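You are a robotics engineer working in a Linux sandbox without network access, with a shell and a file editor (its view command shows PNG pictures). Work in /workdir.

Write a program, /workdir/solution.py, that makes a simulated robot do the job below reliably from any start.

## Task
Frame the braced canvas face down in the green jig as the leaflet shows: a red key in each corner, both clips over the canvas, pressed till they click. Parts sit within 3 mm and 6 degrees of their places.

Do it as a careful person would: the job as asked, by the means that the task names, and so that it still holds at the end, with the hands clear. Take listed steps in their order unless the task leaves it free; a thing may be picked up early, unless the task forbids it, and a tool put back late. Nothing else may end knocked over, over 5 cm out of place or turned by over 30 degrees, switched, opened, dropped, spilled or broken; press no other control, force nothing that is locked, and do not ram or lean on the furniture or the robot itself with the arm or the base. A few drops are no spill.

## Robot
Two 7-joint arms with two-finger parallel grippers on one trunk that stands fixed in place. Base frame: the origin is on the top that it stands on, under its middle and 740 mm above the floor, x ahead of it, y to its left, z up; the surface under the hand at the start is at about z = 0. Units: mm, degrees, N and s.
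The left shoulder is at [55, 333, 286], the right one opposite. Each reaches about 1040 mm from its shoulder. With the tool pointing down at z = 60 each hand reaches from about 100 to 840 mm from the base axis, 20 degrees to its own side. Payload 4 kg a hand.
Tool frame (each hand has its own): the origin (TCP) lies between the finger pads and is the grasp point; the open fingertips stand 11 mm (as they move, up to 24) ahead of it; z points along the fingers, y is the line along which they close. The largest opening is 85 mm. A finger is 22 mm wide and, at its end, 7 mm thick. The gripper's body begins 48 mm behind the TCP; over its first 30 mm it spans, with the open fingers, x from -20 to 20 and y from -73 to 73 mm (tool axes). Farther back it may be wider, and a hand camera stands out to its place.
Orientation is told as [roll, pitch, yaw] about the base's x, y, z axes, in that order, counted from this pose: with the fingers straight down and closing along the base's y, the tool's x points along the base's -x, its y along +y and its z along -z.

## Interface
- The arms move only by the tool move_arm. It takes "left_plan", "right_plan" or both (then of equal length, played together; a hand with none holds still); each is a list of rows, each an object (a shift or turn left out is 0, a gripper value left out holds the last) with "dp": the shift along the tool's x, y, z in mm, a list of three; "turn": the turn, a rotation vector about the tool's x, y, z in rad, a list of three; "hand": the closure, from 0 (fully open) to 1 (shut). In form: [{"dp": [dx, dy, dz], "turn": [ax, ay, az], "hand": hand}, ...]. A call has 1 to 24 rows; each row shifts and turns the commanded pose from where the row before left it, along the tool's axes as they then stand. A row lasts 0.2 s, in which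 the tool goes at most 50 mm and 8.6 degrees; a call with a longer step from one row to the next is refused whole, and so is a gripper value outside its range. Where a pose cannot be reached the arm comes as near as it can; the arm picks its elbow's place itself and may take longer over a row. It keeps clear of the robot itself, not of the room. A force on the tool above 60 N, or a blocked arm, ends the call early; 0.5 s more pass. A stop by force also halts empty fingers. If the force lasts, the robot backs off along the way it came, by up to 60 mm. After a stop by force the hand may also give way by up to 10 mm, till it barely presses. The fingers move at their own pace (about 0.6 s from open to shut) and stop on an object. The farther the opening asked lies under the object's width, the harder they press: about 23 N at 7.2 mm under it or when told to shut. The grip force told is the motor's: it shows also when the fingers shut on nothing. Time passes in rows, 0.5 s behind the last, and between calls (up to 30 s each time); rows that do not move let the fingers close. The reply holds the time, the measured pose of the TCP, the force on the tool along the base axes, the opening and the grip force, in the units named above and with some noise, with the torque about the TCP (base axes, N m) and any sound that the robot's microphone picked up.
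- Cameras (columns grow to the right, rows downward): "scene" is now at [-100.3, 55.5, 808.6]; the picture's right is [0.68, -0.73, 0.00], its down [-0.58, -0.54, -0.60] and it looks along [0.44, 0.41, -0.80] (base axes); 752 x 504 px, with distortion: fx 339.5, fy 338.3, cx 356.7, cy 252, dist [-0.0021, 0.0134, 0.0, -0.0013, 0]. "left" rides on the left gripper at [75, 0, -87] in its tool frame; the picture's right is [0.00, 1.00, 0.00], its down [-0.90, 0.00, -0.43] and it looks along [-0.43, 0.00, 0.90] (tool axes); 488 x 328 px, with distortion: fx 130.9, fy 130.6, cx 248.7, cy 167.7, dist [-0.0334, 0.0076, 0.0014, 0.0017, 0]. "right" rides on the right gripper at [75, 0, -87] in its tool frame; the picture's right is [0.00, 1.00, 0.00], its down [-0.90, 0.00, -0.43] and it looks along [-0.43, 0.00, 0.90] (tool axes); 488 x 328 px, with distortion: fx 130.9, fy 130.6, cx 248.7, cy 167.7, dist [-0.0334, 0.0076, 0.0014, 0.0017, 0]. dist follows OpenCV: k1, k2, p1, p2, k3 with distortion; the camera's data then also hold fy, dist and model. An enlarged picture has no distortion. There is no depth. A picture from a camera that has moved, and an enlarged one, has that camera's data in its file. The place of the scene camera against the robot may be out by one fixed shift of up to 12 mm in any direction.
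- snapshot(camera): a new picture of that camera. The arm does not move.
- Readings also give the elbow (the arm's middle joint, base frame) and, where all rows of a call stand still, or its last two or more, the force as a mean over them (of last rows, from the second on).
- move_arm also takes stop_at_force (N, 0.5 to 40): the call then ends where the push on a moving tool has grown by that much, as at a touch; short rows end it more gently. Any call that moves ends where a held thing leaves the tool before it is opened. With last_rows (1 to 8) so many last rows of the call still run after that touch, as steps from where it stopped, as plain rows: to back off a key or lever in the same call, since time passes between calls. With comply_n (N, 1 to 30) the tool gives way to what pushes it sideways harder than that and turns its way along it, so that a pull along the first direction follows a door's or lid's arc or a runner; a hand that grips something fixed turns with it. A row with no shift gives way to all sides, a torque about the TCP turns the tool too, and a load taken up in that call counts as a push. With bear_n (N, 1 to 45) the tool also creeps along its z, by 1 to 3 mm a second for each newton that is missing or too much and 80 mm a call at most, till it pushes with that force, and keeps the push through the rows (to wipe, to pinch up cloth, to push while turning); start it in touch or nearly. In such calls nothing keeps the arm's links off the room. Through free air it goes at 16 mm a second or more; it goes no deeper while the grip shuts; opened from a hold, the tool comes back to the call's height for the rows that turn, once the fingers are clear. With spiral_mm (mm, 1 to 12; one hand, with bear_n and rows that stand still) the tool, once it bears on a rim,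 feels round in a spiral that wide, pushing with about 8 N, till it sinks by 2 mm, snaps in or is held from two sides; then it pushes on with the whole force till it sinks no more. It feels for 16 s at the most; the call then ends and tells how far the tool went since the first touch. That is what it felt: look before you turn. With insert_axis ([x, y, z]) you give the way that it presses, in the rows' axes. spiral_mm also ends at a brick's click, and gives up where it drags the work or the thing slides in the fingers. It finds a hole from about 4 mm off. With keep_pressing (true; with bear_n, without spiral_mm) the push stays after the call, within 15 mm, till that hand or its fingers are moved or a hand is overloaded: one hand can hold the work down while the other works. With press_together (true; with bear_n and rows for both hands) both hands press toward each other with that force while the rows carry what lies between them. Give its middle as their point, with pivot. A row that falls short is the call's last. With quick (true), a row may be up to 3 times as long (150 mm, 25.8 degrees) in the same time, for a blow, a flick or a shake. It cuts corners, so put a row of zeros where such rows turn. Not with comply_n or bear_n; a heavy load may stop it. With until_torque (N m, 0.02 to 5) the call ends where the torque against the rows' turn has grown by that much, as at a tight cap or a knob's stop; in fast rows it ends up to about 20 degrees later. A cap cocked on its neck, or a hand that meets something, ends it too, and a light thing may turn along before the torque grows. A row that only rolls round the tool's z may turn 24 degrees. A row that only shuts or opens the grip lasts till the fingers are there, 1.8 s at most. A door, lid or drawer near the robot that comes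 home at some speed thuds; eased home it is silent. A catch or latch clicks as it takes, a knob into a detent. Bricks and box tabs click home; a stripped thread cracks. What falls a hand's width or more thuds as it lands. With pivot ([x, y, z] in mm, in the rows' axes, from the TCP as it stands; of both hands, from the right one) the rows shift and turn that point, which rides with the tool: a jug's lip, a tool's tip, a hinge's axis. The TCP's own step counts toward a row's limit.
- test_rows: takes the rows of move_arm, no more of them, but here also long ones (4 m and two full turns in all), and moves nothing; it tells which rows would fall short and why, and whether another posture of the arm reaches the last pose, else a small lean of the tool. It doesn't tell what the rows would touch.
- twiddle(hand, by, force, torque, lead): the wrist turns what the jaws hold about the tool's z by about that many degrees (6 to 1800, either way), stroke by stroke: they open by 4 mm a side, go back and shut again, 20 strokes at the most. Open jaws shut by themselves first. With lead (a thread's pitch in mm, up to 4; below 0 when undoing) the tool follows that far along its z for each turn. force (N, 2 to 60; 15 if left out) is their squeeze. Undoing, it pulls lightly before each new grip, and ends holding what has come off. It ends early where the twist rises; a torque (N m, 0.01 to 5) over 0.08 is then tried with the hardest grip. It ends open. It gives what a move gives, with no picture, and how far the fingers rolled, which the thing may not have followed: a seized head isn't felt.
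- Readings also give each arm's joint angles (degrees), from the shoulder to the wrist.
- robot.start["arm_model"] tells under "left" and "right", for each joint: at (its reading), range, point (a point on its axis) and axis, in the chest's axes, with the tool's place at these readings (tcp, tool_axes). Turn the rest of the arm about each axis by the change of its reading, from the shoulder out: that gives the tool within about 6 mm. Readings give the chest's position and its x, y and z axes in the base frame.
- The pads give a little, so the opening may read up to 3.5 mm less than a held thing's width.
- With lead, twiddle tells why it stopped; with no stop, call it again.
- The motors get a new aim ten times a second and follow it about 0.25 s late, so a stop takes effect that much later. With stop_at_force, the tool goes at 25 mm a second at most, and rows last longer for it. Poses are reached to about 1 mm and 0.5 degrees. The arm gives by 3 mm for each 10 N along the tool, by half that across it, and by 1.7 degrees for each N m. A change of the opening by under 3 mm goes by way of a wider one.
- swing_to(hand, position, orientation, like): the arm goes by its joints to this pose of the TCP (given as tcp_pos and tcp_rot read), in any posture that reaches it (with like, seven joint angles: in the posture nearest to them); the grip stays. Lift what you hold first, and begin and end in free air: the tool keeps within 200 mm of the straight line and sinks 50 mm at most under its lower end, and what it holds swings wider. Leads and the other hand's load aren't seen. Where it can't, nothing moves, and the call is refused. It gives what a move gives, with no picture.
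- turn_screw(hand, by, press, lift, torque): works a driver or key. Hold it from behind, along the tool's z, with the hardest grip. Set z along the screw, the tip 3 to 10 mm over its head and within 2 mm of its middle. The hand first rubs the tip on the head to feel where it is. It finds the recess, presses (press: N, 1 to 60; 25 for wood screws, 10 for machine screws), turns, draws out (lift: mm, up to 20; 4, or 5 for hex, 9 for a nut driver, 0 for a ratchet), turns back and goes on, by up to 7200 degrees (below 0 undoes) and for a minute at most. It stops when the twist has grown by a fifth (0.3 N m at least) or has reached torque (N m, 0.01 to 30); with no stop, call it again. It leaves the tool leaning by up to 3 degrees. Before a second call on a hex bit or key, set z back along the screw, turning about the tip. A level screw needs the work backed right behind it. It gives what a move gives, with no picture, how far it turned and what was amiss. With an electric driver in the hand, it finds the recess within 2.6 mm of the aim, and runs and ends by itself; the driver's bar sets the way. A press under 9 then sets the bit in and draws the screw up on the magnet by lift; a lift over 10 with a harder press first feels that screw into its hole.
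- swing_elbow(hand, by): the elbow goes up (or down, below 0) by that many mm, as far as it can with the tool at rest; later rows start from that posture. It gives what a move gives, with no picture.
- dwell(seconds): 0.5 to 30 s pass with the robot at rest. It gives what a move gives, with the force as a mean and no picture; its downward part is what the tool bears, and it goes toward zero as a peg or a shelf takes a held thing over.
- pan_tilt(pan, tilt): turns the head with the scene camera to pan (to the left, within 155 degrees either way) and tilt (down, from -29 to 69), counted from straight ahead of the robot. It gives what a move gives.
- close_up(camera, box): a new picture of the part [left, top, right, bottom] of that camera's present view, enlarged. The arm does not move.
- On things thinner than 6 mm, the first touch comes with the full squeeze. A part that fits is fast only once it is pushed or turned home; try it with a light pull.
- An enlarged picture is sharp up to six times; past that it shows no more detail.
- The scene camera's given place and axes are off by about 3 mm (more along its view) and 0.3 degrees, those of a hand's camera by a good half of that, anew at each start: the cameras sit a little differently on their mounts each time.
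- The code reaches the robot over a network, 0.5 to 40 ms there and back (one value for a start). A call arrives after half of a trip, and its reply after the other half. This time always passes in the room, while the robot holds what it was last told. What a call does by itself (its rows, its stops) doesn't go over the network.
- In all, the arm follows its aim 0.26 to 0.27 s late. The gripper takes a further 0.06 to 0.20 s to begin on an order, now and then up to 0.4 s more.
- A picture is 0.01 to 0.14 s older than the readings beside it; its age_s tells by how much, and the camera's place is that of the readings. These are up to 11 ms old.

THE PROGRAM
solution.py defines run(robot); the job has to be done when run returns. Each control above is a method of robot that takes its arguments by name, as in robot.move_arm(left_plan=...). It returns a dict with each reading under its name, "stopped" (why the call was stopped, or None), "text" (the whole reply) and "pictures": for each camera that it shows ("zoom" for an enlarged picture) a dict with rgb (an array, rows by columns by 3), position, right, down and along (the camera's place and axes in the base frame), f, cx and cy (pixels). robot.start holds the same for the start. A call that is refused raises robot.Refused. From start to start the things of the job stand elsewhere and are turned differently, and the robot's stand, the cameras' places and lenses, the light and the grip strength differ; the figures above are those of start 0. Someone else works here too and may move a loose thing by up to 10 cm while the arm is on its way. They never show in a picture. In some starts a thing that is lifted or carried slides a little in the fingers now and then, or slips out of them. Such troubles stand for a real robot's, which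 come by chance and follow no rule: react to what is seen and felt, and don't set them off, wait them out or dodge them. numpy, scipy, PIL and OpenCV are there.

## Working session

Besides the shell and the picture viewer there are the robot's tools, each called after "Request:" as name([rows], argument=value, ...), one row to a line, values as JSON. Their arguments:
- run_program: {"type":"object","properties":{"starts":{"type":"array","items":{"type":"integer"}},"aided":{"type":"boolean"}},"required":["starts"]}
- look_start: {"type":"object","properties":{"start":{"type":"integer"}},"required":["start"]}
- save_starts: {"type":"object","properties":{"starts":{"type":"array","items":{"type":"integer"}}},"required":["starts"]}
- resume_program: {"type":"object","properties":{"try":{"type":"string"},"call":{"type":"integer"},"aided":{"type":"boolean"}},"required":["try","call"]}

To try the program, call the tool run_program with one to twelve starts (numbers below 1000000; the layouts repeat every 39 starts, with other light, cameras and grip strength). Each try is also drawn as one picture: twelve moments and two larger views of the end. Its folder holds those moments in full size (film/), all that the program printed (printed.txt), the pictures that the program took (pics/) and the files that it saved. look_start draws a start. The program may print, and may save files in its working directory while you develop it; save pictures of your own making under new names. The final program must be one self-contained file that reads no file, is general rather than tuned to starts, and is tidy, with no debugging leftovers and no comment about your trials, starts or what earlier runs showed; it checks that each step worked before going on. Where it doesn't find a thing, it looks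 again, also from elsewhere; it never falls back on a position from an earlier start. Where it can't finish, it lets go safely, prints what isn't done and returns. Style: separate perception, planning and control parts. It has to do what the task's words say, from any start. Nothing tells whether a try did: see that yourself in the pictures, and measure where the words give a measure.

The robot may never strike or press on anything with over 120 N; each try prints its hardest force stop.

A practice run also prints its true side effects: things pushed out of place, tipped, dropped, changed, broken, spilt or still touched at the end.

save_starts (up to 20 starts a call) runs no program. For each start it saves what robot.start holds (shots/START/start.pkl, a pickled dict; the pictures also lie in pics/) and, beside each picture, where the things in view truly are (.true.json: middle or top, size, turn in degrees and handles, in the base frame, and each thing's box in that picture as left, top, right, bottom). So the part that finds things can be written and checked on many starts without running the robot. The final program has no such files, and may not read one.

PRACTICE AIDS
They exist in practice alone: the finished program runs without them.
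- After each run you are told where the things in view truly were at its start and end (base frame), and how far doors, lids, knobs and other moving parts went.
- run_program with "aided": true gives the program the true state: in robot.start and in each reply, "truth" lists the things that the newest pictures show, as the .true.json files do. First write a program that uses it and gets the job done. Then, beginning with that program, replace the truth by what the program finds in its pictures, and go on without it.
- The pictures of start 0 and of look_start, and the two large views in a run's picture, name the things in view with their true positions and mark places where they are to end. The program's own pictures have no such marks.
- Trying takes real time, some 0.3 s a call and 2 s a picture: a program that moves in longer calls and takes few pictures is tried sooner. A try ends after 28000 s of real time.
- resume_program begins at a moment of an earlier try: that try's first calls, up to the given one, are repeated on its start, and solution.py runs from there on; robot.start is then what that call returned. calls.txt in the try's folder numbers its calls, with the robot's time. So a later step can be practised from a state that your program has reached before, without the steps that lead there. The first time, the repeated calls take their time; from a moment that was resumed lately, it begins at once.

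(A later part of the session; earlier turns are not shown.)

```bash
cd /workdir; cat src/77_mover.py
```

```text
# ======================================================================================
# Control, part 3: getting about, and keeping track of the table
# ======================================================================================

class Mover:
    """Takes one arm at a time where it is wanted, with the other one out of the way."""

    def __init__(self, rig, world):
        self.rig, self.world = rig, world
        self.planner = Planner(world, {arm.side: arm.chain for arm in rig.arms})
        self.resting = set()
        self.trails = {arm: [] for arm in rig.arms}     # the postures that each arm came through, the latest first

    def starts(self):
        return {arm.side: (arm.posture, 1.0 if arm in self.resting else 0.0) for arm in self.rig.arms}

    def travel(self, arm, posture):
        self.resting.discard(arm)
        for tries_left in (2, 1, 0):
            space = Space(self.world, arm.chain, self.rig.other(arm).body(), arm.opening, arm.load)
            route = space.route(arm.posture, posture, self.trails[arm], self.planner.random, detour=tries_left < 2)
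            if route is None:
                raise NoWay(f"the {arm.side} arm finds no free way")
            try:
                for waypoint in route:
                    self.trails[arm].insert(0, arm.posture)
                    arm.swing(waypoint)
                return
            except NoWay:
                if not tries_left:
                    arm.chain.refused.append(arm.chain.tools(posture)[0])
                    raise

    def rest(self, arm):
        if arm not in self.resting:
            self.travel(arm, self.planner.rest(arm.side))
            self.resting.add(arm)

    def go(self, arm, posture):
        self.rest(self.rig.other(arm))
        self.travel(arm, posture)

    def go_to_see(self, points, distance, afresh=False):
        """Brings the handier arm's camera before some points, afresh from another side; gives that arm, if any."""
        def is_new(side, posture):
            arm = self.rig.arm(side)
            return gap_between(arm.pose, arm.chain.tools(posture)[0])[1] > 50 * DEG

        options = []
        for side, (posture, first_cost) in self.starts().items():
            options += [(first_cost + cost, side, lookout)
                        for cost, lookout, _ in self.planner.lookouts(side, points, distance, posture)
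                        if not afresh or is_new(side, lookout)][:2]
        for _, side, posture in sorted(options, key=lambda option: option[0]):
            try:
                self.go(self.rig.arm(side), posture)
                return self.rig.arm(side)
            except NoWay:
                continue
        return None


class Search:
    """One search of the table, till no part of some kinds is missing."""

    def __init__(self, world, kinds, points, fallen):
        self.world, self.kinds, self.points, self.fallen = world, set(kinds), points, fallen
        self.unseen = points
        self.views = {}         # of each camera; those of two cameras do not agree well enough to be used together
        self.doubts = []        # (kind, fit) that a look from elsewhere has to settle
        self.settled = []

    def sweep(self, camera, detail=1.0):
        """Looks at what the camera can see of the rest; tells whether the search is over."""
        world = self.world
        fresh, seen = camera.scan(self.unseen, detail)
        points, self.unseen = self.unseen[seen], self.unseen[~seen]
        views = self.views[camera] = self.views.get(camera, []) + fresh
        for kind in filter(world.missing, SHAPES if fresh else ()):
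            tried, looks = [], 0
            for shape, pose in candidates(world, kind, views, points, self.fallen and kind in self.kinds):
                if not world.missing(kind) or looks == 6:
                    break
                if world.has_room(shape, pose) and not is_among(kind, pose, self.settled):
                    fit = suggested(shape, pose, views, world.things(near=place_of(pose), within=shape.radius + 40))
                    if fit and not is_among(shape, fit.pose, tried):
                        tried.append((shape, fit))
                        looks += self.identify(camera, kind, fit)
        return not any(map(world.missing, self.kinds))

    def identify(self, camera, kind, first):
        """Adds a candidate to the world if a closer look bears it out; tells whether that look was in vain."""
        world, shape, close = self.world, first.shape, []
        others = world.things(near=place_of(first.pose), within=shape.radius + 40)
        pose = settled(shape, first.pose, others) if first.pose[2, 3] else first.pose
        shapes = sorted(LIES[kind], key=lambda other: other is not shape) if self.fallen else [shape]
        doubted = is_among(kind, pose, self.doubts)

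        def new_part(views):
            fit = recognise(shapes, pose, views, others, 0.7 * shape.radius if shape.small and self.fallen else 8)
            real = (fit and is_telling(world, fit) and not is_mirage(world, fit, views)
                    and world.has_room(fit.shape, fit.pose) and not world.has_twin(kind, fit.pose))
            return Part(kind, fit.shape, fit.pose) if real else None

        part = None if shape.small else new_part(self.views[camera])
        if part is None and not (camera.name == "scene" and doubted):
            close = camera.look_at(shape, pose, 10)
            part = new_part(close)
        if part:
            pushed = world.crowded_out(part.shape, part.pose)
            world.parts = [other for other in world.parts if other not in pushed] + [part]
            self.kinds.update(other.kind for other in pushed)
            return False
        if close and shape.small and (camera.name != "scene" or not suggested(shape, pose, close, others)):
            self.settled.append((kind, first))
        elif not doubted and (close or not shape.small):
            self.doubts.append((kind, first))
        return bool(close)

    def spots(self):
        """Crowds of points for a hand's camera to look at: likely finds, then doubts and what is unseen in turn."""
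        visited = []
        for turn in itertools.count():
            doubts = [(kind, fit) for kind, fit in self.doubts if self.world.missing(kind)
                      and self.world.has_room(fit.shape, fit.pose) and not is_among(kind, fit.pose, visited)]
            kind, fit = max(doubts, key=lambda doubt: doubt[1].score, default=(None, None))
            if fit and (fit.score > LIKELY_FIT or turn % 2 or not len(self.unseen)):
                visited.append((kind, fit))
                details = apply(fit.pose, [point for point, _ in fit.shape.details])
                self.unseen = np.vstack([self.unseen, self.points[cdist(self.points, details).min(1) < 60]])
                yield details
            elif not len(self.unseen):
                return
            else:
                crowd = self.unseen[self.world.thickest(self.unseen, 130)]
                yield crowd
                left = cdist(self.unseen, crowd).min(1) == 0
                if left.sum() > 0.8 * len(crowd):
                    self.unseen = self.unseen[~left]


def is_among(name, pose, known):
    """Whether one of the known (name, fit) lies at about this pose."""
    def is_like(fit):
        offset = place_of(pose) - place_of(fit.pose)
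        return (norm(offset[:2]) < 12 and abs(offset[2]) < 4
                and (fit.shape.small or fit.shape.gap_between(pose, fit.pose)[1] < 15 * DEG))
    return any(is_like(fit) for other, fit in known if other == name)


class Watcher:
    """Finds and measures things, and keeps the world up to date."""

    def __init__(self, rig, world, mover):
        self.rig, self.world, self.mover = rig, world, mover
        self.head = HeadCamera(rig, world)
        self.cameras = {arm: HandCamera(rig, world, arm) for arm in rig.arms}
        self.once_lost = set()      # the kinds of which a part may lie anyhow

    def wide_views(self):
        """Whole views of the head camera: as it stands, then with the elbows out of the way and from side to side."""
        yield self.head.zoom()
        for arm in self.rig.arms:
            arm.raise_elbow()
        yield self.head.zoom() if self.world.jig is None else self.head.face(apply(self.world.jig, (0, 200, 0)))
        for pan in (0, 35, -35):
            yield self.head.turn(pan, 55)

    def survey_room(self):
        """Finds the jig, the leaflet and the borders of the table before any hand moves."""
        world = self.world
        for view in self.wide_views():
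            guess = guess_jig(view)
            jig = find_jig(guess, self.head.look([(place_of(guess), JIG.radius)]))
            if jig is not None:
                self.head.correction = shifted(self.head.correction, -jig[2, 3] * UP)
                world.jig, view.pose = levelled(jig, 0), self.head.pose()
                world.leaflet = find_leaflet(world.jig, view)
            if world.leaflet is not None:
                break
        else:
            raise Trouble(f"the {'jig' if world.jig is None else 'leaflet'} is not in sight")
        view.occluders += world.leaflet_solids()
        for name, heading, nearest, farthest, along in BORDERS:
            distance = find_border(world.jig, [view], heading, nearest, farthest, along)
            if distance is None:
                other = self.head.face(apply(world.jig @ flat(0, 0, 0, heading), (nearest, 0, 0)))
                distance = find_border(world.jig, [view, other], heading, nearest, farthest, along) or nearest
            setattr(world, name, distance if name == "back" else -distance)

    def calibrate(self, arm):
        """Finds how a hand's camera sits on its mount by looking at the jig from three sides."""
        world, camera = self.world, self.cameras[arm]
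        points = [apply(world.jig, np.multiply(point, (0.6, 0.6, 1))) for point, _ in JIG.details]
        point = min(points, key=lambda point: abs(norm(point[:2] - arm.chain.shoulder[:2]) - 470))
        others = [solid for part in world.parts for solid in part.solids()]
        views, yaws, pose = [], [], world.jig
        for _ in range(3):
            lookouts = self.mover.planner.lookouts(arm.side, point, 205, arm.posture)
            fresh = [(posture, yaw) for _, posture, yaw in lookouts
                     if all(abs(wrap(yaw - used)) > 80 * DEG for used in yaws)]
            if not fresh:
                break
            posture, yaw = fresh[0]
            self.mover.go(arm, posture)
            yaws.append(yaw)
            if not views:
                pose = locate(JIG, pose, [camera.zoom(camera.size / 2, 1.6)], 28, 3 * DEG, others).pose
            views += camera.look_at(JIG, pose)
        correction, fit = fit_mount(JIG, pose, views, others)
        camera.attempts += 1
        if len(yaws) < 2 or fit.score < (PLAIN_FIT if camera.attempts < 3 else GOOD_FIT):
            raise Trouble(f"the {arm.side} hand's camera does not make out the jig")
        camera.correction = camera.correction @ correction
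        if not any(camera.calibrated for camera in self.cameras.values()):
            change = fit.pose @ inverse(world.jig)
            world.move_all(change)
            self.head.correction = change @ self.head.correction
        camera.calibrated = True

    def search(self, kinds, points, fallen=True, by_head=True):
        """Looks over these points of the table, from the head and then from the hands; tells whether that did."""
        world = self.world
        bare = np.all([body.distance(points + 5 * UP) > 5 for body in world.fixtures()], 0)
        search = Search(world, kinds, points[bare], fallen)
        if any(map(search.sweep, self.cameras_at_hand())):
            return True
        if by_head and len(search.unseen):
            self.head.face(search.unseen[world.thickest(search.unseen, 500)].mean(0))
            if search.sweep(self.head):
                return True
            for arm in self.rig.arms:
                self.mover.rest(arm)
            outside = search.unseen
            for _ in range(3):
                if search.sweep(self.head):
                    return True
                outlook = self.head.outlook()
                outside = outside[~outlook.contains(outlook.project(outside), 4)]
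                if len(outside) < 6:
                    break
                self.head.face(outside[world.thickest(outside, 500)].mean(0))
        self.calibrate_one()
        for spot in itertools.islice(search.spots(), 8 if by_head else 20):
            arm = self.mover.go_to_see(spot, 320)
            if arm and search.sweep(self.cameras[arm]):
                return True
        return False

    def search_closely(self, kind, points):
        """Looks over the same points from one place after another; tells whether that did."""
        return len(points) and any(Search(self.world, [kind], points, True).sweep(camera, 1.8)
                                   for camera in self.cameras_on(points))

    def calibrate_one(self):
        """The first hand's camera to be calibrated also tells where the jig is exactly."""
        def awkwardness(arm):
            return abs(norm(self.world.jig[:2, 3] - arm.chain.shoulder[:2]) - 430)
        if not any(camera.calibrated for camera in self.cameras.values()):
            self.calibrate(min(self.rig.arms, key=awkwardness))

    def cameras_at_hand(self):
        return [camera for arm, camera in self.cameras.items() if camera.calibrated and arm.pose[2, 3] < 300]

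    def cameras_on(self, points):
        """Cameras that look at some points from one place after another."""
        yield from self.cameras_at_hand()
        for distance in (190, 260):
            arm = self.mover.go_to_see(points, distance, afresh=True)
            yield from [self.cameras[arm]] if arm else []
        for arm in self.rig.arms:
            self.mover.rest(arm)
        self.head.face(points.mean(0))
        yield self.head

    def find(self, kind, near=None):
        """Searches about the spot where a part was lost, then the whole table, its places, and all from near by."""
        points = self.world.table_points()
        if near is not None:
            self.once_lost.add(kind)
            away = norm(points[:, :2] - near[:2])
            found = (SHAPES[kind].small and self.search_closely(kind, points[away < 110])
                     or self.search([kind], points[away < 260]))
        else:
            found = kind not in self.once_lost and self.search([kind], points, fallen=False)
        found = (found or self.search([kind], points) or self.find_in_place(kind)
                 or self.search([kind], points, by_head=False))
        for part, place in itertools.product(self.world.loose(kind), self.world.open_places(kind)):
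            if self.world.in_place(part, place):
                part.place = place
        return found

    def find_in_place(self, kind):
        """Looks whether missing parts have fallen right into their places."""
        for place in self.world.open_places(kind):
            part = Part(kind, SHAPES[kind], self.world.seat(kind, place), place)
            if self.world.missing(kind) and self.inspect(part):
                self.world.parts.append(replace(part, place=None))
        return not self.world.missing(kind)

    def measure(self, camera, part):
        """Measures a part from where a camera is; tells whether it shows the part."""
        reach = 16.0 if part.rough else 6.0
        others = self.world.things(part, place_of(part.pose), part.shape.radius + 40)
        shapes = sorted(LIES[part.kind], key=lambda shape: shape is not part.shape)
        views = camera.look_at(part.shape, part.pose, reach - 6, middle=True)
        fit = recognise(shapes if part.place is None else shapes[:1], part.pose, views, others, reach)
        if fit is None or part.place is None and is_mirage(self.world, fit, views, part):
            return False
        part.shape, part.pose, part.rough = fit.shape, fit.pose, False
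        return True

    def shows(self, camera, part):
        """Whether a camera shows a part where it should be."""
        if part.kind == "key" and part.place is not None:
            return shows_key(part.pose, camera.look_at(part.shape, part.pose))
        return self.measure(camera, part)

    def inspect(self, part):
        """Whether a part is to be seen where it should be, if need be from elsewhere."""
        details = apply(part.pose, [point for point, _ in part.shape.details])
        return any(self.shows(camera, part) for camera in self.cameras_on(details))

    def measure_load(self, arm):
        """Measures the part in the fingers, if it is in sight; tells whether nothing speaks against its pose."""
        load, shape = arm.load, arm.load.part.shape
        views = self.cameras[arm].look_at(shape, arm.pose @ load.in_tool, middle=True)
        if not Fit.judged(shape, arm.pose @ load.in_tool, views).detail_scores:
            return True
        fit = fit_in_hand(load, arm.pose, views)
        plain = min([fit.score] + fit.detail_scores) > FAIR_FIT
        if plain:
            load.in_tool = inverse(arm.pose) @ fit.pose
        return plain

    def measure_frame(self, arm, corners=QUADRANTS):
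        """Measures the mouldings in the jig at some corners; gives the pictures."""
        world, camera = self.world, self.cameras[arm]
        mitres = apply(world.jig, at_height(np.multiply(corners, np.subtract(FRAME_HALF, 20)), FRAME_TOP))
        views = camera.look([(mitre, 40) for mitre in mitres])
        held = arm.load.part.shape.solids_at(arm.pose @ arm.load.in_tool) if arm.load else []
        for part in world.fitted(*MOULDINGS):
            others = world.things(part) + held
            pose = vote(part.shape, world.nominal(part.kind, part.place), views, 2.5, [0], others)
            fit = refine(part.shape, pose, views, others, slack=(1.0, 1.0, 0.002))
            if fit.score > GOOD_FIT and fit.detail_scores:
                part.pose = fit.pose
        return views
```

```bash
cd /workdir; cat src/80_job.py; cat src/35_world.py
```

```text
# ======================================================================================
# Control, part 4: taking parts and putting them down
# ======================================================================================

class Hands:
    """What an arm does with a part once it hovers over the part or over where the part is to go."""

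    def __init__(self, world):
        self.world = world

    def approach(self, arm, part, tool, beyond=0.0):
        """Comes down to a tool pose at a part; tells whether the fingers met something."""
        arm.line(shifted(tool, 35 * UP), rest=0)
        touched = arm.line(shifted(tool, -beyond * UP), step=5, touch=6, rest=2)
        part.rough = True
        return touched

    def pick(self, arm, part, grasp, goal):
        if self.approach(arm, part, part.pose @ grasp.tool):
            raise Trouble(f"the fingers came down on something at a {part.kind}")
        width = arm.grip()
        if not -4 < width - grasp.width < 2:
            arm.open_to(grasp.opening)
            raise Trouble(f"the fingers closed to {width:.0f} mm at a {part.kind}")
        self.world.parts.remove(part)
        arm.load = Load(part, grasp, held_pose(part, grasp, arm.pose), goal)
        arm.rise(lift_from(part.pose))

    def drag(self, arm, part, touch, shift):
        """Draws a part over the table under the closed fingertips."""
        if not self.approach(arm, part, part.pose @ touch.tool, beyond=12):
            raise Trouble(f"the fingers found no {part.kind} to draw along")
        arm.line(shifted(arm.aim, shift), step=5, bear_n=4, insert_axis=arm.downward)
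        part.pose, arm.aim = shifted(part.pose, shift), arm.pose
        arm.rise(lift_from(part.pose) - 5)

    def poise(self, arm, pose):
        """Brings the held part exactly to a pose in free air; tells whether the way there was free."""
        if arm.line(arm.tool_for(shifted(pose, 3 * UP)), step=5, touch=8):
            return False
        arm.trim(arm.tool_for(pose))
        return True

    def lower(self, arm, pose, touch, beyond=14.0):
        """Lowers the held part toward a pose and beyond, till it bears; gives how far above the pose it stays."""
        arm.line(arm.tool_for(shifted(pose, -beyond * UP)), step=1.6, touch=touch, rest=2)
        return (arm.pose @ arm.load.in_tool)[2, 3] - pose[2, 3]

    def let_go(self, arm, pose, place=None):
        part = arm.load.part
        if is_on_edge(part, pose):
            arm.trim(arm.pose)
            arm.sweep(sweep_from(pose), arm.opening + 6)
        else:
            arm.open_to(arm.opening + RELEASE_PLAY)
        part.pose, part.place, part.rough = pose, place, place is None
        self.world.parts.append(part)
        arm.load = None

    def set_down(self, arm, pose):
        if not arm.line(arm.tool_for(shifted(pose, 12 * UP)), step=5, touch=5):
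            self.lower(arm, pose, 6, pose[2, 3] + 14)
        self.let_go(arm, pose)
        arm.rise(lift_from(pose))

    def insert(self, arm, seat):
        """Sets the held part into its place; tells whether it went in."""
        ways = {"long moulding": self.insert_long, "short moulding": self.insert_short, "key": self.insert_key,
                "canvas": self.insert_canvas, "clip": self.insert_clip}
        return ways[arm.load.part.kind](arm, seat)

    def insert_long(self, arm, seat):
        seat = seat @ flat(0, -0.3)
        return self.poise(arm, shifted(seat, (BLOCK_HEIGHT + 2) * UP)) and self.lower(arm, seat, 14) < 3

    def insert_short(self, arm, seat):
        """Comes in from outside just over the jig's blocks, so that the mitres find each other."""
        seat = seat @ flat(0, -0.3)
        over = shifted(seat, (BLOCK_HEIGHT + 2.5) * UP)
        outside = over @ flat(0, -5)
        if not self.poise(arm, shifted(outside, 9 * UP)) or self.lower(arm, outside, 6, 0) > 3:
            return False
        arm.trim(arm.tool_for(over))
        return self.lower(arm, seat, 14) < 3

    def insert_key(self, arm, seat):
        """Takes a key into its pockets till the fingertips meet the frame."""
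        tips = apply(arm.tool_for(seat), gripper_skin(round(arm.opening)))[:, 2].min()
        end = shifted(seat, (FRAME_TOP - tips) * UP)
        if not self.poise(arm, shifted(seat, (POCKET_DEPTH + 1.5) * UP)):
            return False
        return self.lower(arm, end, 10, 5) < 1.8 or self.feel_in(arm, end, 10) < 1.8

    def insert_canvas(self, arm, seat):
        depth = MOULDING_HEIGHT - LIP_HEIGHT
        if not self.poise(arm, shifted(seat, (depth + 1.5) * UP)):
            return False
        return self.lower(arm, seat, 7) < 3 or self.feel_in(arm, seat, 8) < 3

    def insert_clip(self, arm, seat):
        arm.heard_click = False
        if not self.poise(arm, shifted(seat, (PIN_HEIGHT + 1.5) * UP)):
            return False
        return self.lower(arm, seat, 12) < 2 or arm.heard_click or self.feel_in(arm, seat, 12) < 2 or arm.heard_click

    def feel_in(self, arm, seat, force):
        """Bears down on the held part and feels round till it sinks; gives how far above its place it stays."""
        arm.spiral(force, 4)
        return (arm.pose @ arm.load.in_tool)[2, 3] - seat[2, 3]

    def press(self, arm, point, force):
        """Presses down on a point with the closed fingertips; gives how far above it they stay."""
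        tool = shifted(pads_over(rigid(turn=turn_of(arm.aim)), 0, 0, 0.5), point)
        arm.line(shifted(arm.aim, max(tool[2, 3] + 16 - arm.aim[2, 3], 0) * UP))
        arm.grip()
        arm.line(shifted(tool, 13 * UP), rest=0)
        arm.line(shifted(tool, -(force / 3 + 2) * UP), step=2.5, touch=force, rest=2)
        return arm.pose[2, 3] - tool[2, 3]

    def press_home(self, arm, part):
        """Presses a key down flush, or a clip till it clicks; gives by how much it still stands proud."""
        top, proud = apply(part.pose, GRIPS[part.shape].top * UP), 0.0
        for force in {"key": (8, 25, 38), "clip": (25, 38)}.get(part.kind, ()):
            if part.kind == "clip" and arm.heard_click:
                return 0.0
            proud = self.press(arm, top, force)
            if proud < PROUD:
                break
        return proud


# ======================================================================================
# The job
# ======================================================================================

PROUD = 2.0         # how far over its place a key or clip may stay
VIEWING_GAP = 30.0  # the opening that lets a hand's camera see between the fingers
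MOST_PARTS = 20     # counting those that have to be fitted again
MOST_STEPS = 50     # for one part
MOST_SETBACKS = 14


class Job:
    def __init__(self, robot):
        self.rig = Rig(robot)
        self.world = World([STAND] + [arm.chain.column() for arm in self.rig.arms])
        self.mover = Mover(self.rig, self.world)
        self.planner = self.mover.planner
        self.watcher = Watcher(self.rig, self.world, self.mover)
        self.hands = Hands(self.world)
        self.lost = None            # the kind of a part that is to be sought, and the spot where it was last
        self.in_doubt = False       # whether the mouldings may have been pushed about

    def work(self):
        self.watcher.survey_room()
        self.persist(self.take_stock)
        for _ in range(MOST_PARTS):
            self.persist(self.advance)
            if not self.world.next_kind():
                self.persist(self.review)
            if not self.world.next_kind():
                return

    def persist(self, step):
        """Repeats a step till it tells that it is done, making good what goes wrong on the way."""
        setbacks = 0
        for _ in range(MOST_STEPS):
            try:
                self.recover()
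                if step():
                    return
            except Trouble as trouble:
                setbacks += 1
                if setbacks > MOST_SETBACKS or isinstance(trouble, Hopeless):
                    raise
                print(f"Setback: {trouble}")
        raise Trouble("the work makes no headway")

    def recover(self):
        """Takes note of a part that has slipped out, and lifts the hands clear of the things."""
        for arm in self.rig.arms:
            if arm.load and not arm.holds():
                self.lost, arm.load = (arm.load.part.kind, place_of(arm.pose)), None
            if arm.pose[2, 3] < HOVER:
                arm.aim = arm.pose
                arm.rise(HOVER + 25 - arm.pose[2, 3])

    def take_stock(self):
        self.watcher.search(PLACES, self.world.table_points(), fallen=False)
        self.watcher.calibrate_one()
        return True

    def advance(self):
        """Does the next thing toward fitting one more part; tells whether that is done."""
        kind = self.world.next_kind()
        holder = next((arm for arm in self.rig.arms if arm.load), None)
        if holder:
            return self.deliver(holder)
        if self.lost:
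            lost, self.lost = self.lost, None
            self.watcher.find(*lost)
        elif self.in_doubt and not self.world.fitted("key"):
            self.review()
        elif kind and self.world.loose(kind):
            self.fetch(kind)
        elif kind and not self.watcher.find(kind) and not self.world.loose(kind):
            raise Hopeless(f"a {kind} is nowhere to be seen")
        return kind is None

    def forget(self, part):
        self.world.parts.remove(part)
        self.lost = part.kind, place_of(part.pose)

    def choose(self, kind):
        """The next transfer. Parts that have gone astray come first, as they may be in the way."""
        parts, starts = self.world.loose(kind), self.mover.starts()
        for group in [[part] for part in parts if part.astray] + [[part for part in parts if not part.astray]]:
            transfer = group and self.planner.transfer(group, starts)
            if transfer:
                return transfer
        unsure = next((part for part in parts if part.rough), None)
        if unsure is None:
            raise Hopeless(f"no {kind} can be brought to its place")
        if not self.watcher.inspect(unsure):
            self.forget(unsure)
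        raise Trouble(f"a {kind} cannot be taken where it seemed to lie")

    def fetch(self, kind):
        """Takes up a part, unless a look from above it calls for a new plan."""
        transfer = self.choose(kind)
        arm, part, grasp = self.rig.arm(transfer.side), transfer.part, transfer.grasp
        camera, shape, planned = self.watcher.cameras[arm], part.shape, part.pose
        if not camera.calibrated:
            self.watcher.calibrate(arm)
            return
        part.wear += 0.3
        arm.open_to(min(arm.opening, grasp.opening))
        self.mover.go(arm, transfer.posture)
        arm.open_to(VIEWING_GAP if grasp.opening < VIEWING_GAP and self.planner.is_clear(arm.pose, VIEWING_GAP)
                    else grasp.opening)
        for other in self.world.parts:
            if other is not part and other.rough:
                if finger_room(planned @ grasp.tool, grasp.opening, other.solids()) < 15:
                    self.watcher.measure(camera, other)
        hidden = not camera.has_in_sight(shape, planned)
        if hidden and part.rough and self.watcher.inspect(part):
            return
        if part.rough if hidden else not self.watcher.measure(camera, part):
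            self.forget(part)
            raise Trouble(f"a {kind} is not where it was seen")
        distance, angle = gap_between(planned, part.pose)
        if part.shape is shape and distance < 20 and angle < 12 * DEG:
            if self.planner.fingers_fit(part, part.pose, grasp.tool, grasp.opening):
                self.take(arm, transfer, planned)

    def take(self, arm, transfer, planned):
        part, grasp, goal = transfer.part, transfer.grasp, transfer.goal
        arm.open_to(grasp.opening)
        if grasp.width:
            self.hands.pick(arm, part, grasp, goal)
        else:
            self.hands.drag(arm, part, grasp, (place_of(goal.pose) - place_of(planned)) * (1, 1, 0))

    def deliver(self, arm):
        """Brings the held part to its place or to a free spot; tells whether it is in its place."""
        load, part = arm.load, arm.load.part
        choice = self.planner.delivery(arm.side, load, arm.posture)
        if choice is None:
            raise Hopeless(f"there is nowhere to put the {part.kind}")
        load.goal, posture = choice
        try:
            self.mover.go(arm, posture)
        except NoWay:
            load.goal = None
            raise
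        known = self.watcher.measure_load(arm)
        if load.goal.place is None:
            self.hands.set_down(arm, load.goal.pose)
            if part.pose[2, 3] > 0:     # it was turned up, and has fallen the rest of the way
                self.forget(part)
            return False
        if not known and part.wear < 1:     # after some tries, touch has to tell
            load.tries = 0
            raise Trouble(f"the {part.kind} does not sit in the fingers as it should")
        self.fit_in(arm, part, load.goal)
        return True

    def seat_for(self, arm, kind, goal):
        """The place of the held part, after a fresh look at the mouldings that it goes onto."""
        if kind in ("key", "clip"):
            x, y, _ = place_of(PLACES[kind][goal.place])
            self.watcher.measure_frame(arm, [(sx, sy) for sx, sy in QUADRANTS if sx * x >= -1 and sy * y > 0])
        seat = self.world.seat(kind, goal.place)
        return seat @ flat(0, 0, 0, np.pi * round(yaw_of(inverse(seat) @ goal.pose) / np.pi))

    def fit_in(self, arm, part, goal):
        hover, seat = arm.aim, self.seat_for(arm, part.kind, goal)
        arm.load.tries -= 1
        if not self.hands.insert(arm, seat):
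            self.in_doubt = True
            arm.rise(hover[2, 3] - arm.aim[2, 3])
            raise Trouble(f"a {part.kind} did not go into its place")
        self.in_doubt = False
        self.hands.let_go(arm, seat, goal.place)
        proud = self.hands.press_home(arm, part)
        arm.rise(hover[2, 3] - arm.aim[2, 3])
        if proud >= PROUD:
            part.pose, part.place, part.rough = shifted(seat, proud * UP), None, True
            raise Trouble(f"a {part.kind} stands {proud:.0f} mm proud of its place")
        self.check(part)
        if part.kind == "key" and not self.world.open_places("key"):
            self.mover.go_to_see(place_of(self.world.jig), 230)
            for camera in self.watcher.cameras_at_hand():
                self.watcher.measure_frame(camera.arm)

    def check(self, part):
        """Looks at a part that was fitted. If it is not in its place, it counts as lost or loose again."""
        if not self.watcher.inspect(part):
            self.forget(part)
            raise Trouble(f"a {part.kind} is not in its place")
        if not self.world.in_place(part, part.place):
            part.place = None
            raise Trouble(f"a {part.kind} sits too far off its place")

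    def review(self):
        """Looks over all that was fitted, but for mouldings that keys hold together."""
        self.mover.go_to_see(place_of(self.world.jig), 280)
        kinds = ("key", "canvas", "clip") if self.world.fitted("key") else PLACES
        for part in self.world.fitted(*kinds):
            self.check(part)
        self.in_doubt = False
        return True

    def wind_up(self):
        """Puts down what is still held, takes the hands clear, and tells what is not done."""
        for arm in self.rig.arms if self.world.back else ():
            try:
                self.recover()
                if arm.load:
                    arm.load.tries, arm.load.goal = 0, None
                    self.deliver(arm)
                self.mover.rest(arm)
            except Trouble as trouble:
                print(f"The {arm.side} arm stays where it is: {trouble}")
        left = [f"{len(self.world.open_places(kind))} x {kind}" for kind in PLACES if self.world.open_places(kind)]
        print(f"Not fitted: {', '.join(left)}" if left else "The frame is finished.")


def run(robot):
    job = Job(robot)
    try:
        job.work()
    except Trouble as trouble:
        print(f"Giving up: {trouble}")
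    job.wind_up()


# ======================================================================================
# Perception, part 3: what is known of the table
# ======================================================================================

TABLE_RIGHT = 680.0     # how far to the right of the jig its parts are sought
OWN_RIGHT = 440.0       # up to where nothing of other people's work lies
LOW_RIGHT = 610.0       # up to where nothing tall stands
DOUBT = 8.0             # by how much a wall or the leaflet may be nearer than it seems
TOLERANCE = (2.6, 4 * DEG)      # how far from its place a part may sit
TABLE = Solid(prism(rectangle(-3000, 3000, -3000, 3000), -100, 0))


@dataclass(eq=False)
class Part:
    kind: str
    shape: Shape            # upright or toppled
    pose: np.ndarray
    place: int = None       # which of its kind's places it has been fitted to
    rough: bool = True      # not yet measured from near by
    wear: float = 0.0       # grows with each try at it, so that the others get their turn

    @property
    def toppled(self):
        return self.shape is not SHAPES[self.kind]

    @property
    def rolled(self):
        """Whether it is a toppled moulding."""
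        return self.shape in ROLLED.get(self.kind, ())

    @property
    def astray(self):
        return is_astray(self.shape, self.pose)

    def solids(self):
        return self.shape.solids_at(self.pose)


def is_astray(shape, pose):
    """Whether a part is toppled or lies on something."""
    return shape not in SHAPES.values() or pose[2, 3] > 1


def overlaps(shape, pose, bodies):
    core = apply(pose, shape.skin * [0.7, 0.5, 0] + 3 * UP)
    return any(body.distance(core).min() <= 0 for body in bodies)


def settled(shape, pose, solids):
    """How a part comes to rest on the table and the solids if it is let down over the pose."""
    level = levelled(pose, 0)
    points = shape.skin * np.r_[1 - 2.5 / np.abs(shape.skin[:, :2]).max(0), 1]
    lifts = np.max([solid.top(apply(level, points)) for solid in [TABLE, *solids]], 0) - points[:, 2]
    if lifts.max() < 0.1:
        return level
    # The lowest plane that lifts each point enough: its height, and its slopes split by their sign.
    terms = np.c_[np.ones(len(points)), points[:, :2], -points[:, :2]]
    plane = linprog([1] + [1.5] * 4, -terms, -lifts, bounds=[(0, None)] + [(0, 0.5)] * 4).x
    along_x, along_y = np.arctan(plane[1:3] - plane[3:])
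    return level @ rigid(plane[0] * UP, (along_y, -along_x, 0))


class World:
    """The jig's frame has x to the right and y toward the leaflet; the walls are square to it."""

    def __init__(self, mounts):
        self.mounts = mounts    # the robot's fixed parts
        self.jig = self.leaflet = None
        self.left = self.front = self.back = None
        self.parts = []         # those that lie somewhere

    def loose(self, kind):
        return [part for part in self.parts if part.kind == kind and part.place is None]

    def fitted(self, *kinds):
        return [part for part in self.parts if part.kind in kinds and part.place is not None]

    def missing(self, kind):
        return len(PLACES[kind]) - len(self.loose(kind)) - len(self.fitted(kind))

    def open_places(self, kind):
        return sorted(set(range(len(PLACES[kind]))) - {part.place for part in self.fitted(kind)})

    def next_kind(self):
        return next(filter(self.open_places, PLACES), None)

    def nominal(self, kind, place):
        return self.jig @ PLACES[kind][place]

    def in_place(self, part, place):
        distance, angle = part.shape.gap_between(part.pose, self.nominal(part.kind, place))
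        return distance < TOLERANCE[0] and angle < TOLERANCE[1] and not part.toppled

    def has_twin(self, kind, pose):
        """Whether a part of the kind is known to lie there already; one key may lie on another that is fitted."""
        known = self.loose(kind) if kind == "key" else self.loose(kind) + self.fitted(kind)
        return any(norm(part.pose[:2, 3] - pose[:2, 3]) < 14 for part in known)

    def carriers(self, kind, place):
        """The mouldings that a part rests on in its place."""
        point = place_of(self.nominal(kind, place))
        mouldings = self.fitted(*MOULDINGS)
        return sorted(mouldings, key=lambda part: part.solids()[0].distance(point))[:CARRIERS.get(kind, 0)]

    def seat(self, kind, place):
        """A place, moved along with the mouldings that it is on."""
        pose = self.nominal(kind, place)
        moves = [inverse(pose) @ part.pose @ inverse(self.nominal(part.kind, part.place)) @ pose
                 for part in self.carriers(kind, place)] or [np.eye(4)]
        x, y, yaw = np.mean([(move[0, 3], move[1, 3], yaw_of(move)) for move in moves], 0)
        return pose @ flat(x, y, 0, yaw)

    def things(self, without=None, near=None, within=np.inf):
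        """The solids of the jig and the parts; with `near`, of those about that point."""
        bodies = [(JIG, self.jig)] + [(part.shape, part.pose) for part in self.parts if part is not without]
        solids = [solid for shape, pose in bodies for solid in shape.solids_at(pose)]
        return [solid for solid in solids if near is None or solid.distance(near) < within]

    def crowded_out(self, shape, pose):
        """The known parts that cannot be where they were seen if a part lies at the pose."""
        return [part for part in self.parts if overlaps(shape, pose, part.solids())]

    def has_room(self, shape, pose):
        """Whether a part could lie at the pose. A large one may have pushed small loose ones aside."""
        return not overlaps(shape, pose, JIG.solids_at(self.jig) + self.fixtures()) and all(
            part.shape.small and not shape.small and part.place is None for part in self.crowded_out(shape, pose))

    def leaflet_solids(self):
        return [] if self.leaflet is None else STANDING_LEAFLET.solids_at(self.leaflet)

    def fixtures(self):
        return self.leaflet_solids() + self.mounts

    def furniture(self):
        """The walls, the leaflet, and room on the right for other people's work and a leaflet leaning behind it."""
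        def box(x0, x1, y0, y1, height, lean=0.0):
            foot, top = rectangle(x0, x1, y0, y1), rectangle(x0, x1, y0 + lean, y1)
            return Solid(np.vstack([at_height(foot, 0), at_height(top, height)])).moved(self.jig)
        far = 3000
        right = max([LOW_RIGHT] + [(inverse(self.jig) @ part.pose)[0, 3] + 110 for part in self.parts])
        bodies = self.leaflet_solids() + [box(-far, self.left, -far, far, far), box(-far, far, self.back, far, far)]
        return [body.grown(DOUBT) for body in bodies] + [box(right, far, self.front, self.back, 160),
                                                         box(right + 30, far, 60, self.back, 280, LEAFLET[1])]

    def height(self):
        """How high the jig and the parts stand."""
        return max([FRAME_TOP] + [part.shape.corners_at(part.pose)[:, 2].max() for part in self.parts])

    def table_points(self, spacing=16.0):
        x, y = np.meshgrid(np.arange(self.left + spacing, TABLE_RIGHT, spacing),
                           np.arange(self.front + spacing, self.back, spacing))
        return apply(self.jig, np.c_[x.ravel(), y.ravel(), np.zeros(x.size)])

    def thickest(self, points, radius):
        """Which of the points make up the largest crowd; those beside the jig count most."""
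        weights = np.exp(-norm((apply(inverse(self.jig), points) - (-100, -40, 0)) / (620, 300, 1)) ** 4)
        crowd = cdist(points[::len(points) // 300 + 1], points) < radius
        return crowd[np.argmax(crowd @ weights)]

    def move_all(self, change):
        """Moves what was seen so far by a level change of pose."""
        self.jig, self.leaflet = change @ self.jig, change @ self.leaflet
        for part in self.parts:
            part.pose = change @ part.pose

    def chart_over(self, points, margin, cell):
        local = apply(inverse(self.jig), points)[:, :2]
        low = np.maximum(local.min(0) - margin, (self.left, self.front))
        return Chart(self.jig, low, np.minimum(local.max(0) + margin, (TABLE_RIGHT, self.back)), cell)
```

```bash
cd /workdir; cat src/20_fit.py; cat tools/dev.py
```

```text
# ======================================================================================
# Perception, part 1: pictures, and fitting a thing's edges to them
# ======================================================================================

ALL_MOVES = np.eye(6)                   # twists: shifts along and turns about x, y, z
LEVEL_MOVES = ALL_MOVES[[0, 1, 5]]      # those of a thing that lies on a surface
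NO_EVIDENCE = 0.3                       # what an edge that is hidden counts for, against 1 for one that is plain


def camera_pose(picture):
    """The pose whose columns are the picture's right, down and along."""
    axes = np.column_stack([picture["right"], picture["down"], picture["along"]])
    return rigid(picture["position"], Rotation.from_matrix(axes).as_rotvec())


class View:
    """A picture, the pose it was taken from, and the bodies that stood in the way."""

    def __init__(self, picture, pose, occluders=()):
        self.rgb = np.asarray(picture["rgb"])
        self.size = np.array(self.rgb.shape[1::-1])
        self.focal = np.array([picture["f"], picture.get("fy", picture["f"])])
        self.centre = np.array([picture["cx"], picture["cy"]]) - 0.5
        self.pose = pose
        self.occluders = list(occluders)
        self._images = {}

    @property
    def eye(self):
        return place_of(self.pose)

    @cached_property
    def white(self):
        """The brightest colour in the picture."""
        return np.percentile(self.rgb[::2, ::2], 99.7, axis=(0, 1))

    def project(self, points):
        """Pixels of the points; far outside the picture for those behind the camera."""
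        local = (np.asarray(points, float) - self.eye) @ self.pose[:3, :3]
        depth = local[..., 2:]
        return np.where(depth > 5, local[..., :2] / np.maximum(depth, 5), 9.0).clip(-9, 9) * self.focal + self.centre

    def contains(self, pixels, border=0):
        return np.all((pixels >= border) & (pixels <= self.size - 1 - border), -1)

    def sees(self, points, border=0, others=()):
        seen = self.contains(self.project(points), border)
        for body in itertools.chain(self.occluders, others):
            if not seen.any():
                break
            seen[seen] = ~body.hides(points[seen], self.eye)
        return seen

    def pixels_per_mm(self, points):
        return self.focal[0] / np.maximum((points - self.eye) @ self.pose[:3, 2], 20)

    def colours(self, points):
        return sample(self.rgb, self.project(points)).astype(float)

    def cue(self, name):
        if name not in self._images:
            self._images[name] = colour_cue(self.rgb, name)
        return self._images[name]

    def edge_field(self, name, blur):
        key = name, round(blur, 1)
        if key not in self._images:
            self._images[key] = edge_field(self.cue(name), key[1])
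        return self._images[key]


def sample(image, pixels):
    """Bilinear values of an image at an array of (column, row)."""
    grid = np.asarray(pixels, np.float32).reshape(len(pixels), -1, 2)
    values = cv2.remap(image, grid[..., 0], grid[..., 1], cv2.INTER_LINEAR, borderMode=cv2.BORDER_REPLICATE)
    return values.reshape(pixels.shape[:-1] + (-1,))


def colour_cue(rgb, name):
    """Channels, free of the overall brightness, in which a kind of edge stands out."""
    image = cv2.GaussianBlur(rgb.astype(np.float32), (0, 0), 0.6)
    r, g, b = np.moveaxis(image, -1, 0)
    grey = (r + g + b) / 3
    level = cv2.GaussianBlur(grey, (0, 0), 6) + 12
    if name == "red":
        pink = np.maximum(r - g - np.maximum(0.06 * r, 2 * (g - b)) - 3, 0)
        channels = [np.maximum(r - 1.25 * g - 4, 0) / level, 0.25 * np.tanh(5 * pink / level)]
    elif name == "green":
        channels = [2.5 * (g - r) / level]
    elif name == "dark":
        channels = [np.log(grey + 8), 3 * cv2.GaussianBlur(np.log((b + 8) / (r + 8)), (0, 0), 1)]
    else:
        channels = [grey / level, 0.7 * (r - b) / level]
    return np.stack(channels, -1)


def edge_field(cue, blur, valid=np.s_[:]):
    """At each pixel, the direction across an edge (doubled angle) times its strength from 0 to 1."""
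    gx, gy = (cv2.Sobel(cue, cv2.CV_32F, *order, scale=1 / 8).reshape(cue.shape) for order in ((1, 0), (0, 1)))
    tensor = np.stack([(gx * gx - gy * gy).sum(-1), 2 * (gx * gy).sum(-1), (gx * gx + gy * gy).sum(-1)], -1)
    tensor = cv2.GaussianBlur(tensor, (0, 0), 0.8)
    energy = tensor[..., 2]
    grain = max(6 * float(np.median(energy[valid].ravel()[::7])), 0.012 ** 2)
    scale = energy + grain + 0.5 * cv2.GaussianBlur(energy, (0, 0), 4)
    return cv2.GaussianBlur(tensor[..., :2] / scale[..., None], (0, 0), blur) * float(np.sqrt(1 + blur * blur / 2))


class EdgePoints:
    """Points along those edges of a shape that one view shows."""

    def __init__(self, shape, pose, view, others=(), spacing=6.0):
        a, b, normal_a, normal_b = np.moveaxis(shape.edges, 1, 0)
        to_eye = apply(inverse(pose), view.eye) - (a + b) / 2
        front_a, front_b = (normal_a * to_eye).sum(1) > 0, (normal_b * to_eye).sum(1) > 0
        shown = (front_a != front_b) | (shape.sharp & front_a & front_b)
        a, b = a[shown], b[shown]
        pixels = norm(b - a) * view.focal[0] / norm(to_eye[shown])
        counts = np.clip(np.round(pixels / spacing), 1, 150).astype(int)
        edge = np.repeat(np.arange(len(a)), counts)
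        share = (np.arange(len(edge)) - (np.cumsum(counts) - counts)[edge] + 0.5) / counts[edge]
        points = apply(pose, a[edge] + share[:, None] * (b - a)[edge])
        along = view.project(points + 0.1 * unit(b - a)[edge] @ pose[:3, :3].T) - view.project(points)
        keep = norm(along) > 0.03 * view.pixels_per_mm(points)
        keep &= shape.small or view.contains(view.project(points), 4)
        for solid in shape.solids_at(pose):
            keep[keep] = ~solid.grown(-0.15).hides(points[keep], view.eye)
        exposed = keep.sum()
        keep[keep] = view.sees(points[keep], 4, others)
        self.view, self.points = view, points[keep]
        self.hidden = exposed - keep.sum()      # how many more there are behind other things or cut off
        self.pixels = view.project(self.points)
        self.along = unit(along[keep])
        self.across = self.along[:, ::-1] * [-1, 1]

    def __len__(self):
        return len(self.points)

    def flow(self, twists, pivot):
        """Pixel motion (point, twist, 2) for each unit twist about the pivot."""
        step = 1e-3 * (twists[:, :3] + np.cross(twists[:, 3:], self.points[:, None] - pivot))
        return (self.view.project(self.points[:, None] + step) - self.pixels[:, None]) * 1e3

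    def rates(self, twists, pivot):
        """The part of that motion which goes across the edges."""
        return np.einsum("ntk,nk->nt", self.flow(twists, pivot), self.across)

    def match(self, cue, reach):
        """Offset across each edge, in pixels, to the best step near it, and how clear that is."""
        offsets = np.arange(-reach - 2, reach + 2.01, 0.5)
        lines = self.pixels[:, None] + offsets[:, None] * self.across[:, None]
        profile = sum(sample(self.view.cue(cue), lines + t * self.along[:, None]) for t in range(-2, 3)) / 5
        energy = (np.gradient(profile, 0.5, axis=1) ** 2).sum(-1)
        strength = np.sqrt(ndimage.gaussian_filter1d(energy, 2.0 if cue == "dark" else 1.0, axis=1))
        is_peak = strength >= ndimage.maximum_filter1d(strength, 3, axis=1)
        is_peak[:, :2] = is_peak[:, -2:] = False
        best = np.argmax(strength * is_peak * np.exp(-0.5 * (offsets / reach) ** 2), 1).clip(1, len(offsets) - 2)
        rows = np.arange(len(best))
        before, peak, after = (strength[rows, best + i] for i in (-1, 0, 1))
        offset = offsets[best] + 0.25 * (before - after) / np.minimum(before - 2 * peak + after, -1e-9)
        clarity = is_peak[rows, best] * peak ** 2 / (peak ** 2 + 0.015 ** 2)
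        return np.where(clarity > 0, offset, 0), clarity

    def doubled_angle(self):
        nx, ny = self.across.T
        return np.c_[nx * nx - ny * ny, 2 * nx * ny]

    def agreement(self, cue):
        """For each point: near 1 if the picture has an edge that runs the same way there, about 0 if not."""
        return (sample(self.view.edge_field(cue, 1.0), self.pixels[:, None])[:, 0] * self.doubled_angle()).sum(1)


def edges_in(views, shape, pose, others=()):
    return [sight for sight in (EdgePoints(shape, pose, view, others) for view in views) if len(sight)]


@dataclass
class Fit:
    """A thing's pose, its edge points that were in sight (in its own frame), and how well the pictures show each."""
    shape: Shape
    pose: np.ndarray
    points: np.ndarray
    found: np.ndarray
    across: np.ndarray      # each point's direction across its edge in the picture
    hidden: int

    @classmethod
    def judged(cls, shape, pose, views, others=()):
        sights = edges_in(views, shape, pose, others)
        points = np.vstack([np.zeros((0, 3))] + [sight.points for sight in sights])
        found = np.hstack([[]] + [sight.agreement(shape.cue) for sight in sights])
        across = np.vstack([np.zeros((0, 2))] + [sight.across for sight in sights])
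        return cls(shape, pose, apply(inverse(pose), points), found, across, sum(sight.hidden for sight in sights))

    @property
    def score(self):
        return self.found.sum() / (len(self.found) + 3)

    @property
    def whole_score(self):
        """A score that gains nothing from hiding a part of the shape behind other things."""
        return (self.found.sum() + NO_EVIDENCE * self.hidden) / (len(self.found) + self.hidden + 3)

    @property
    def crosswise_score(self):
        """The score of the edges that run in the worst direction: low if the fit only clings to a straight line."""
        weights = (self.across @ circle(1, corners=24)[:12].T) ** 4
        return (self.found @ weights / (weights.sum(0) + 2)).min()

    @property
    def detail_scores(self):
        """The scores of those of the shape's details that were in sight."""
        near = [norm(self.points - point) < self.shape.telling * radius for point, radius in self.shape.details]
        return [self.found[chosen].sum() / (chosen.sum() + 3) for chosen in near if chosen.sum() > 12]


def twisted(pose, twist, pivot):
    return rigid(pivot + twist[:3], twist[3:]) @ shifted(pose, -pivot)


def in_axes(frame, twists):
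    """Twists given in the axes of a frame, in base axes."""
    return (twists.reshape(-1, 3) @ frame[:3, :3].T).reshape(-1, 6)


def vote(shape, pose, views, reach, turns, others=(), steps=8, twists=LEVEL_MOVES):
    """The pose whose edges the views bear out best, over a grid of two shifts and the turns."""
    step = reach / steps
    axis = np.arange(-steps, steps + 1) * step
    shifts = np.stack(np.meshgrid(axis, axis), -1).reshape(-1, 2).astype(np.float32)
    best = (-np.inf, pose)
    for turn in turns:
        turned = twisted(pose, turn * twists[2], place_of(pose))
        total, count = np.zeros(len(shifts)), 8
        for view in views:
            blur = float(np.clip(0.5 * step * view.pixels_per_mm(place_of(pose)), 1, 12))
            found = EdgePoints(shape, turned, view, others, spacing=max(5, 2 * blur))
            if len(found):
                moved = found.pixels[:, None] + shifts @ found.flow(twists[:2], place_of(pose))
                values = sample(view.edge_field(shape.cue, blur), moved) * view.contains(moved)[..., None]
                total += np.einsum("nsk,nk->s", values, found.doubled_angle()) + NO_EVIDENCE * found.hidden
                count += len(found) + found.hidden
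        i = np.argmax(total - 1e-6 * norm(shifts))
        if total[i] / count - 1e-6 * abs(turn) > best[0]:
            best = (total[i] / count - 1e-6 * abs(turn), shifted(turned, shifts[i] @ twists[:2, :3]))
    return best[1]


def robust_step(rates, offset, clarity, width, slack, moved):
    """The step that best explains the edges' offsets; `slack` is how far each unknown may be out."""
    step = np.zeros(len(slack))
    for _ in range(5):
        weight = clarity / (1 + ((offset - rates @ step) / (0.4 * width)) ** 2) ** 2 / 4
        normal = rates.T @ (weight[:, None] * rates) + np.diag(1 / slack ** 2)
        step = np.linalg.solve(normal, rates.T @ (weight * offset) - moved / slack ** 2)
    return step


def refine(shape, pose, views, others=(), twists=LEVEL_MOVES, slack=(5.0, 5.0, 0.1), reach=6.0):
    """Moves the pose by the twists till its edges lie on those in the views."""
    pivot, moved = place_of(pose), np.zeros(len(twists))
    for width in (reach, 0.6 * reach, max(0.35 * reach, 2.0), 2.0, 2.0):
        sights = edges_in(views, shape, pose, others)
        if not sights:
            break
        offset, clarity = np.hstack([sight.match(shape.cue, width) for sight in sights])
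        rates = np.vstack([sight.rates(twists, pivot) for sight in sights])
        step = robust_step(rates, offset, clarity, width, np.array(slack), moved)
        moved += step
        pose = twisted(pose, step @ twists, pivot)
    return Fit.judged(shape, pose, views, others)


def align(shape, pose, views, reach, turn, others=(), twists=LEVEL_MOVES):
    """Votes from coarse to fine within `reach` and `turn` of the pose."""
    scale = max(view.pixels_per_mm(place_of(pose)) for view in views)
    while True:
        step = max(reach / 8, 1.5 / scale)
        count = int(np.ceil(turn * shape.radius / (2 * step)))
        pose = vote(shape, pose, views, reach, np.linspace(-turn, turn, 2 * count + 1), others,
                    max(1, round(reach / step)), twists)
        if step * scale < 3.5:
            return pose
        reach, turn = 2.5 * step, min(turn, 4 * step / shape.radius)


def locate(shape, pose, views, reach, turn, others=(), height=0.0, tilt=0.0):
    """Where a thing is that is within `reach` and `turn` about z of the pose; it may be out in height and tilt too."""
    slack = np.array([5.0, 5.0, height, tilt, tilt, 0.1])
    pose = align(shape, pose, views, reach, turn, others)
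    return refine(shape, pose, views, others, ALL_MOVES[slack > 0], slack[slack > 0])


def fit_mount(shape, pose, views, others=()):
    """How a hand camera sits on its mount, from its views of a level thing at several turns of the hand.

    Gives the correction of the camera's pose, which the views have then taken on, and the thing's fit.
    """
    slack = np.r_[8, 8, 0.1, np.full(3, 2.0), np.full(3, 0.4 * DEG)]
    correction, moved = np.eye(4), np.zeros(9)
    for width in (60, 48, 36, 27, 20, 14, 10, 7, 5, 3, 2, 2, 2):
        sights = edges_in(views, shape, pose, others)
        if not sights:
            break
        offset, clarity = np.hstack([sight.match(shape.cue, width) for sight in sights])
        rates = np.vstack([np.c_[sight.rates(LEVEL_MOVES, place_of(pose)),
                                 -sight.rates(in_axes(sight.view.pose, ALL_MOVES), sight.view.eye)]
                           for sight in sights])
        step = robust_step(rates, offset, clarity, width, slack, moved)
        moved += step
        pose = twisted(pose, step[:3] @ LEVEL_MOVES, place_of(pose))
        change = rigid(step[3:6], step[6:])
        correction = correction @ change
        for view in views:
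            view.pose = view.pose @ change
    return correction, Fit.judged(shape, pose, views, others)
import glob, pickle, json, time, sys
for f in sorted(glob.glob('/workdir/src/*.py')):
    exec(compile(open(f).read(), f, 'exec'))
MOUNTS=[STAND]+[Balls.along((60,y,0),(60,y,246),50) for y in (330,-330)]
np.set_printoptions(suppress=True,precision=2,linewidth=200)
def overlay(view, items, sc=2, gain=1.0):
    im=np.clip(view.rgb[:,:,::-1]*gain,0,255).astype(np.uint8)
    im=cv2.resize(im,None,fx=sc,fy=sc,interpolation=cv2.INTER_CUBIC)
    for shape,pose in items:
        e=EdgePoints(shape,pose,view,spacing=5)
        for p in e.pixels: cv2.circle(im,tuple(np.round((p+0.5)*sc-0.5).astype(int).tolist()),0 if sc<2 else 1,(255,255,0),-1)
    return im
def sheet(ims,cols,name='view/a.png'):
    h=max(i.shape[0] for i in ims); w=max(i.shape[1] for i in ims)
    ims=[cv2.copyMakeBorder(i,0,h-i.shape[0],0,w-i.shape[1],cv2.BORDER_CONSTANT) for i in ims]
    while len(ims)%cols: ims.append(ims[0]*0)
    cv2.imwrite('/workdir/'+name,np.vstack([np.hstack(ims[i:i+cols]) for i in range(0,len(ims),cols)]))
def tool_of(e):
    T=np.eye(4); T[:3,:3]=e['R']; T[:3,3]=e['p']; return T
KIND={'long frame moulding':'long moulding','short frame moulding':'short moulding','butterfly key':'key','braced canvas':'canvas','canvas clip':'clip'}
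def truth_pose(t):
    k=KIND[t['name']]; P=flat(t['centre'][0],t['centre'][1],0,t['yaw']*DEG)
    return P@flat(0,{'long moulding':-3.5,'short moulding':-3.5,'clip':-11.5}.get(k,0))
def truths(layout):
    out=[]
    for f in sorted(glob.glob('/workdir/shots/%d/pics/*.true.json'%layout)):
        for t in json.load(open(f))['things']:
            if t['name'] in KIND:
                P=truth_pose(t)
                if not any(k==KIND[t['name']] and norm(P[:3,3]-Q[:3,3])<5 for k,Q in out): out.append((KIND[t['name']],P))
    return out
def tiles(start):
    d=pickle.load(open('/workdir/runs/014_start%d/tiles.pkl'%start,'rb'))
    vs=[View(dict(rgb=e['rgb'],f=e['f'][0],fy=e['f'][1],cx=e['c'][0]+.5,cy=e['c'][1]+.5),e['pose'],[Balls(*e['occ'])]) for e in d['log']]
    return d,vs
def true_world(k):
    s=pickle.load(open('/workdir/shots/%d/start.pkl'%k,'rb')); JJ=pickle.load(open('/workdir/tools/jigs.pkl','rb'))
    w=World(MOUNTS); w.jig=JJ[k]; w.left,w.back,w.front=-600,445,-375
    x,y=w.jig[:2,3]; yaw=round(yaw_of(w.jig)/DEG/45)*45; w.jig=flat(round((x-45)/50)*50+45,round(y/50)*50,0,-np.pi/2) if yaw==-90 else flat(347,217,0,yaw*DEG)
    C={a:Chain(s['arm_model'][a],s['chest position']) for a in ('left','right')}
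    q={a:np.radians(s[a+'_joint angles']) for a in C}
    p=s['pictures']['scene']; v=View(p,camera_pose(p),[Balls.joined([C[a].body(q[a]) for a in C])])
    w.leaflet=find_leaflet(w.jig,v)
    w.parts=[Part(kk,SHAPES[kk],P) for kk,P in truths(k)+([('key',flat(60.1,405.2,0,47*DEG))] if k==3 else [])]
    return w,C,q
def load_log(run):
    return pickle.load(open(glob.glob('/workdir/runs/%s/log.pkl'%run)[0],'rb'))
def view_of(e):
    occ=[Balls(a,b) if t=='B' else Solid(a,b) for t,a,b in e['occ']]
    return View(dict(rgb=cv2.imdecode(e['png'],1),f=e['f'][0],fy=e['f'][1],cx=e['c'][0]+.5,cy=e['c'][1]+.5),e['pose'],occ)
def bright(rgb):
    g=200/max(np.percentile(rgb,97),1); return np.clip(rgb[:,:,::-1]*max(g,1),0,255).astype(np.uint8).copy()
NAMED={k+('' if i==0 else str(i)):s for k,l in LIES.items() for i,s in enumerate(l)}
NAME={s:k for k,s in NAMED.items()}
def world_of(e):
    w=World(MOUNTS); w.jig,w.leaflet=e['jig'],e['leaflet']; w.left,w.back,w.front=e.get('b',(-600,445,-375))
    w.parts=[Part(k.rstrip('1234'),NAMED[k],P,pl) for k,P,pl in e['parts']]
    return w
```

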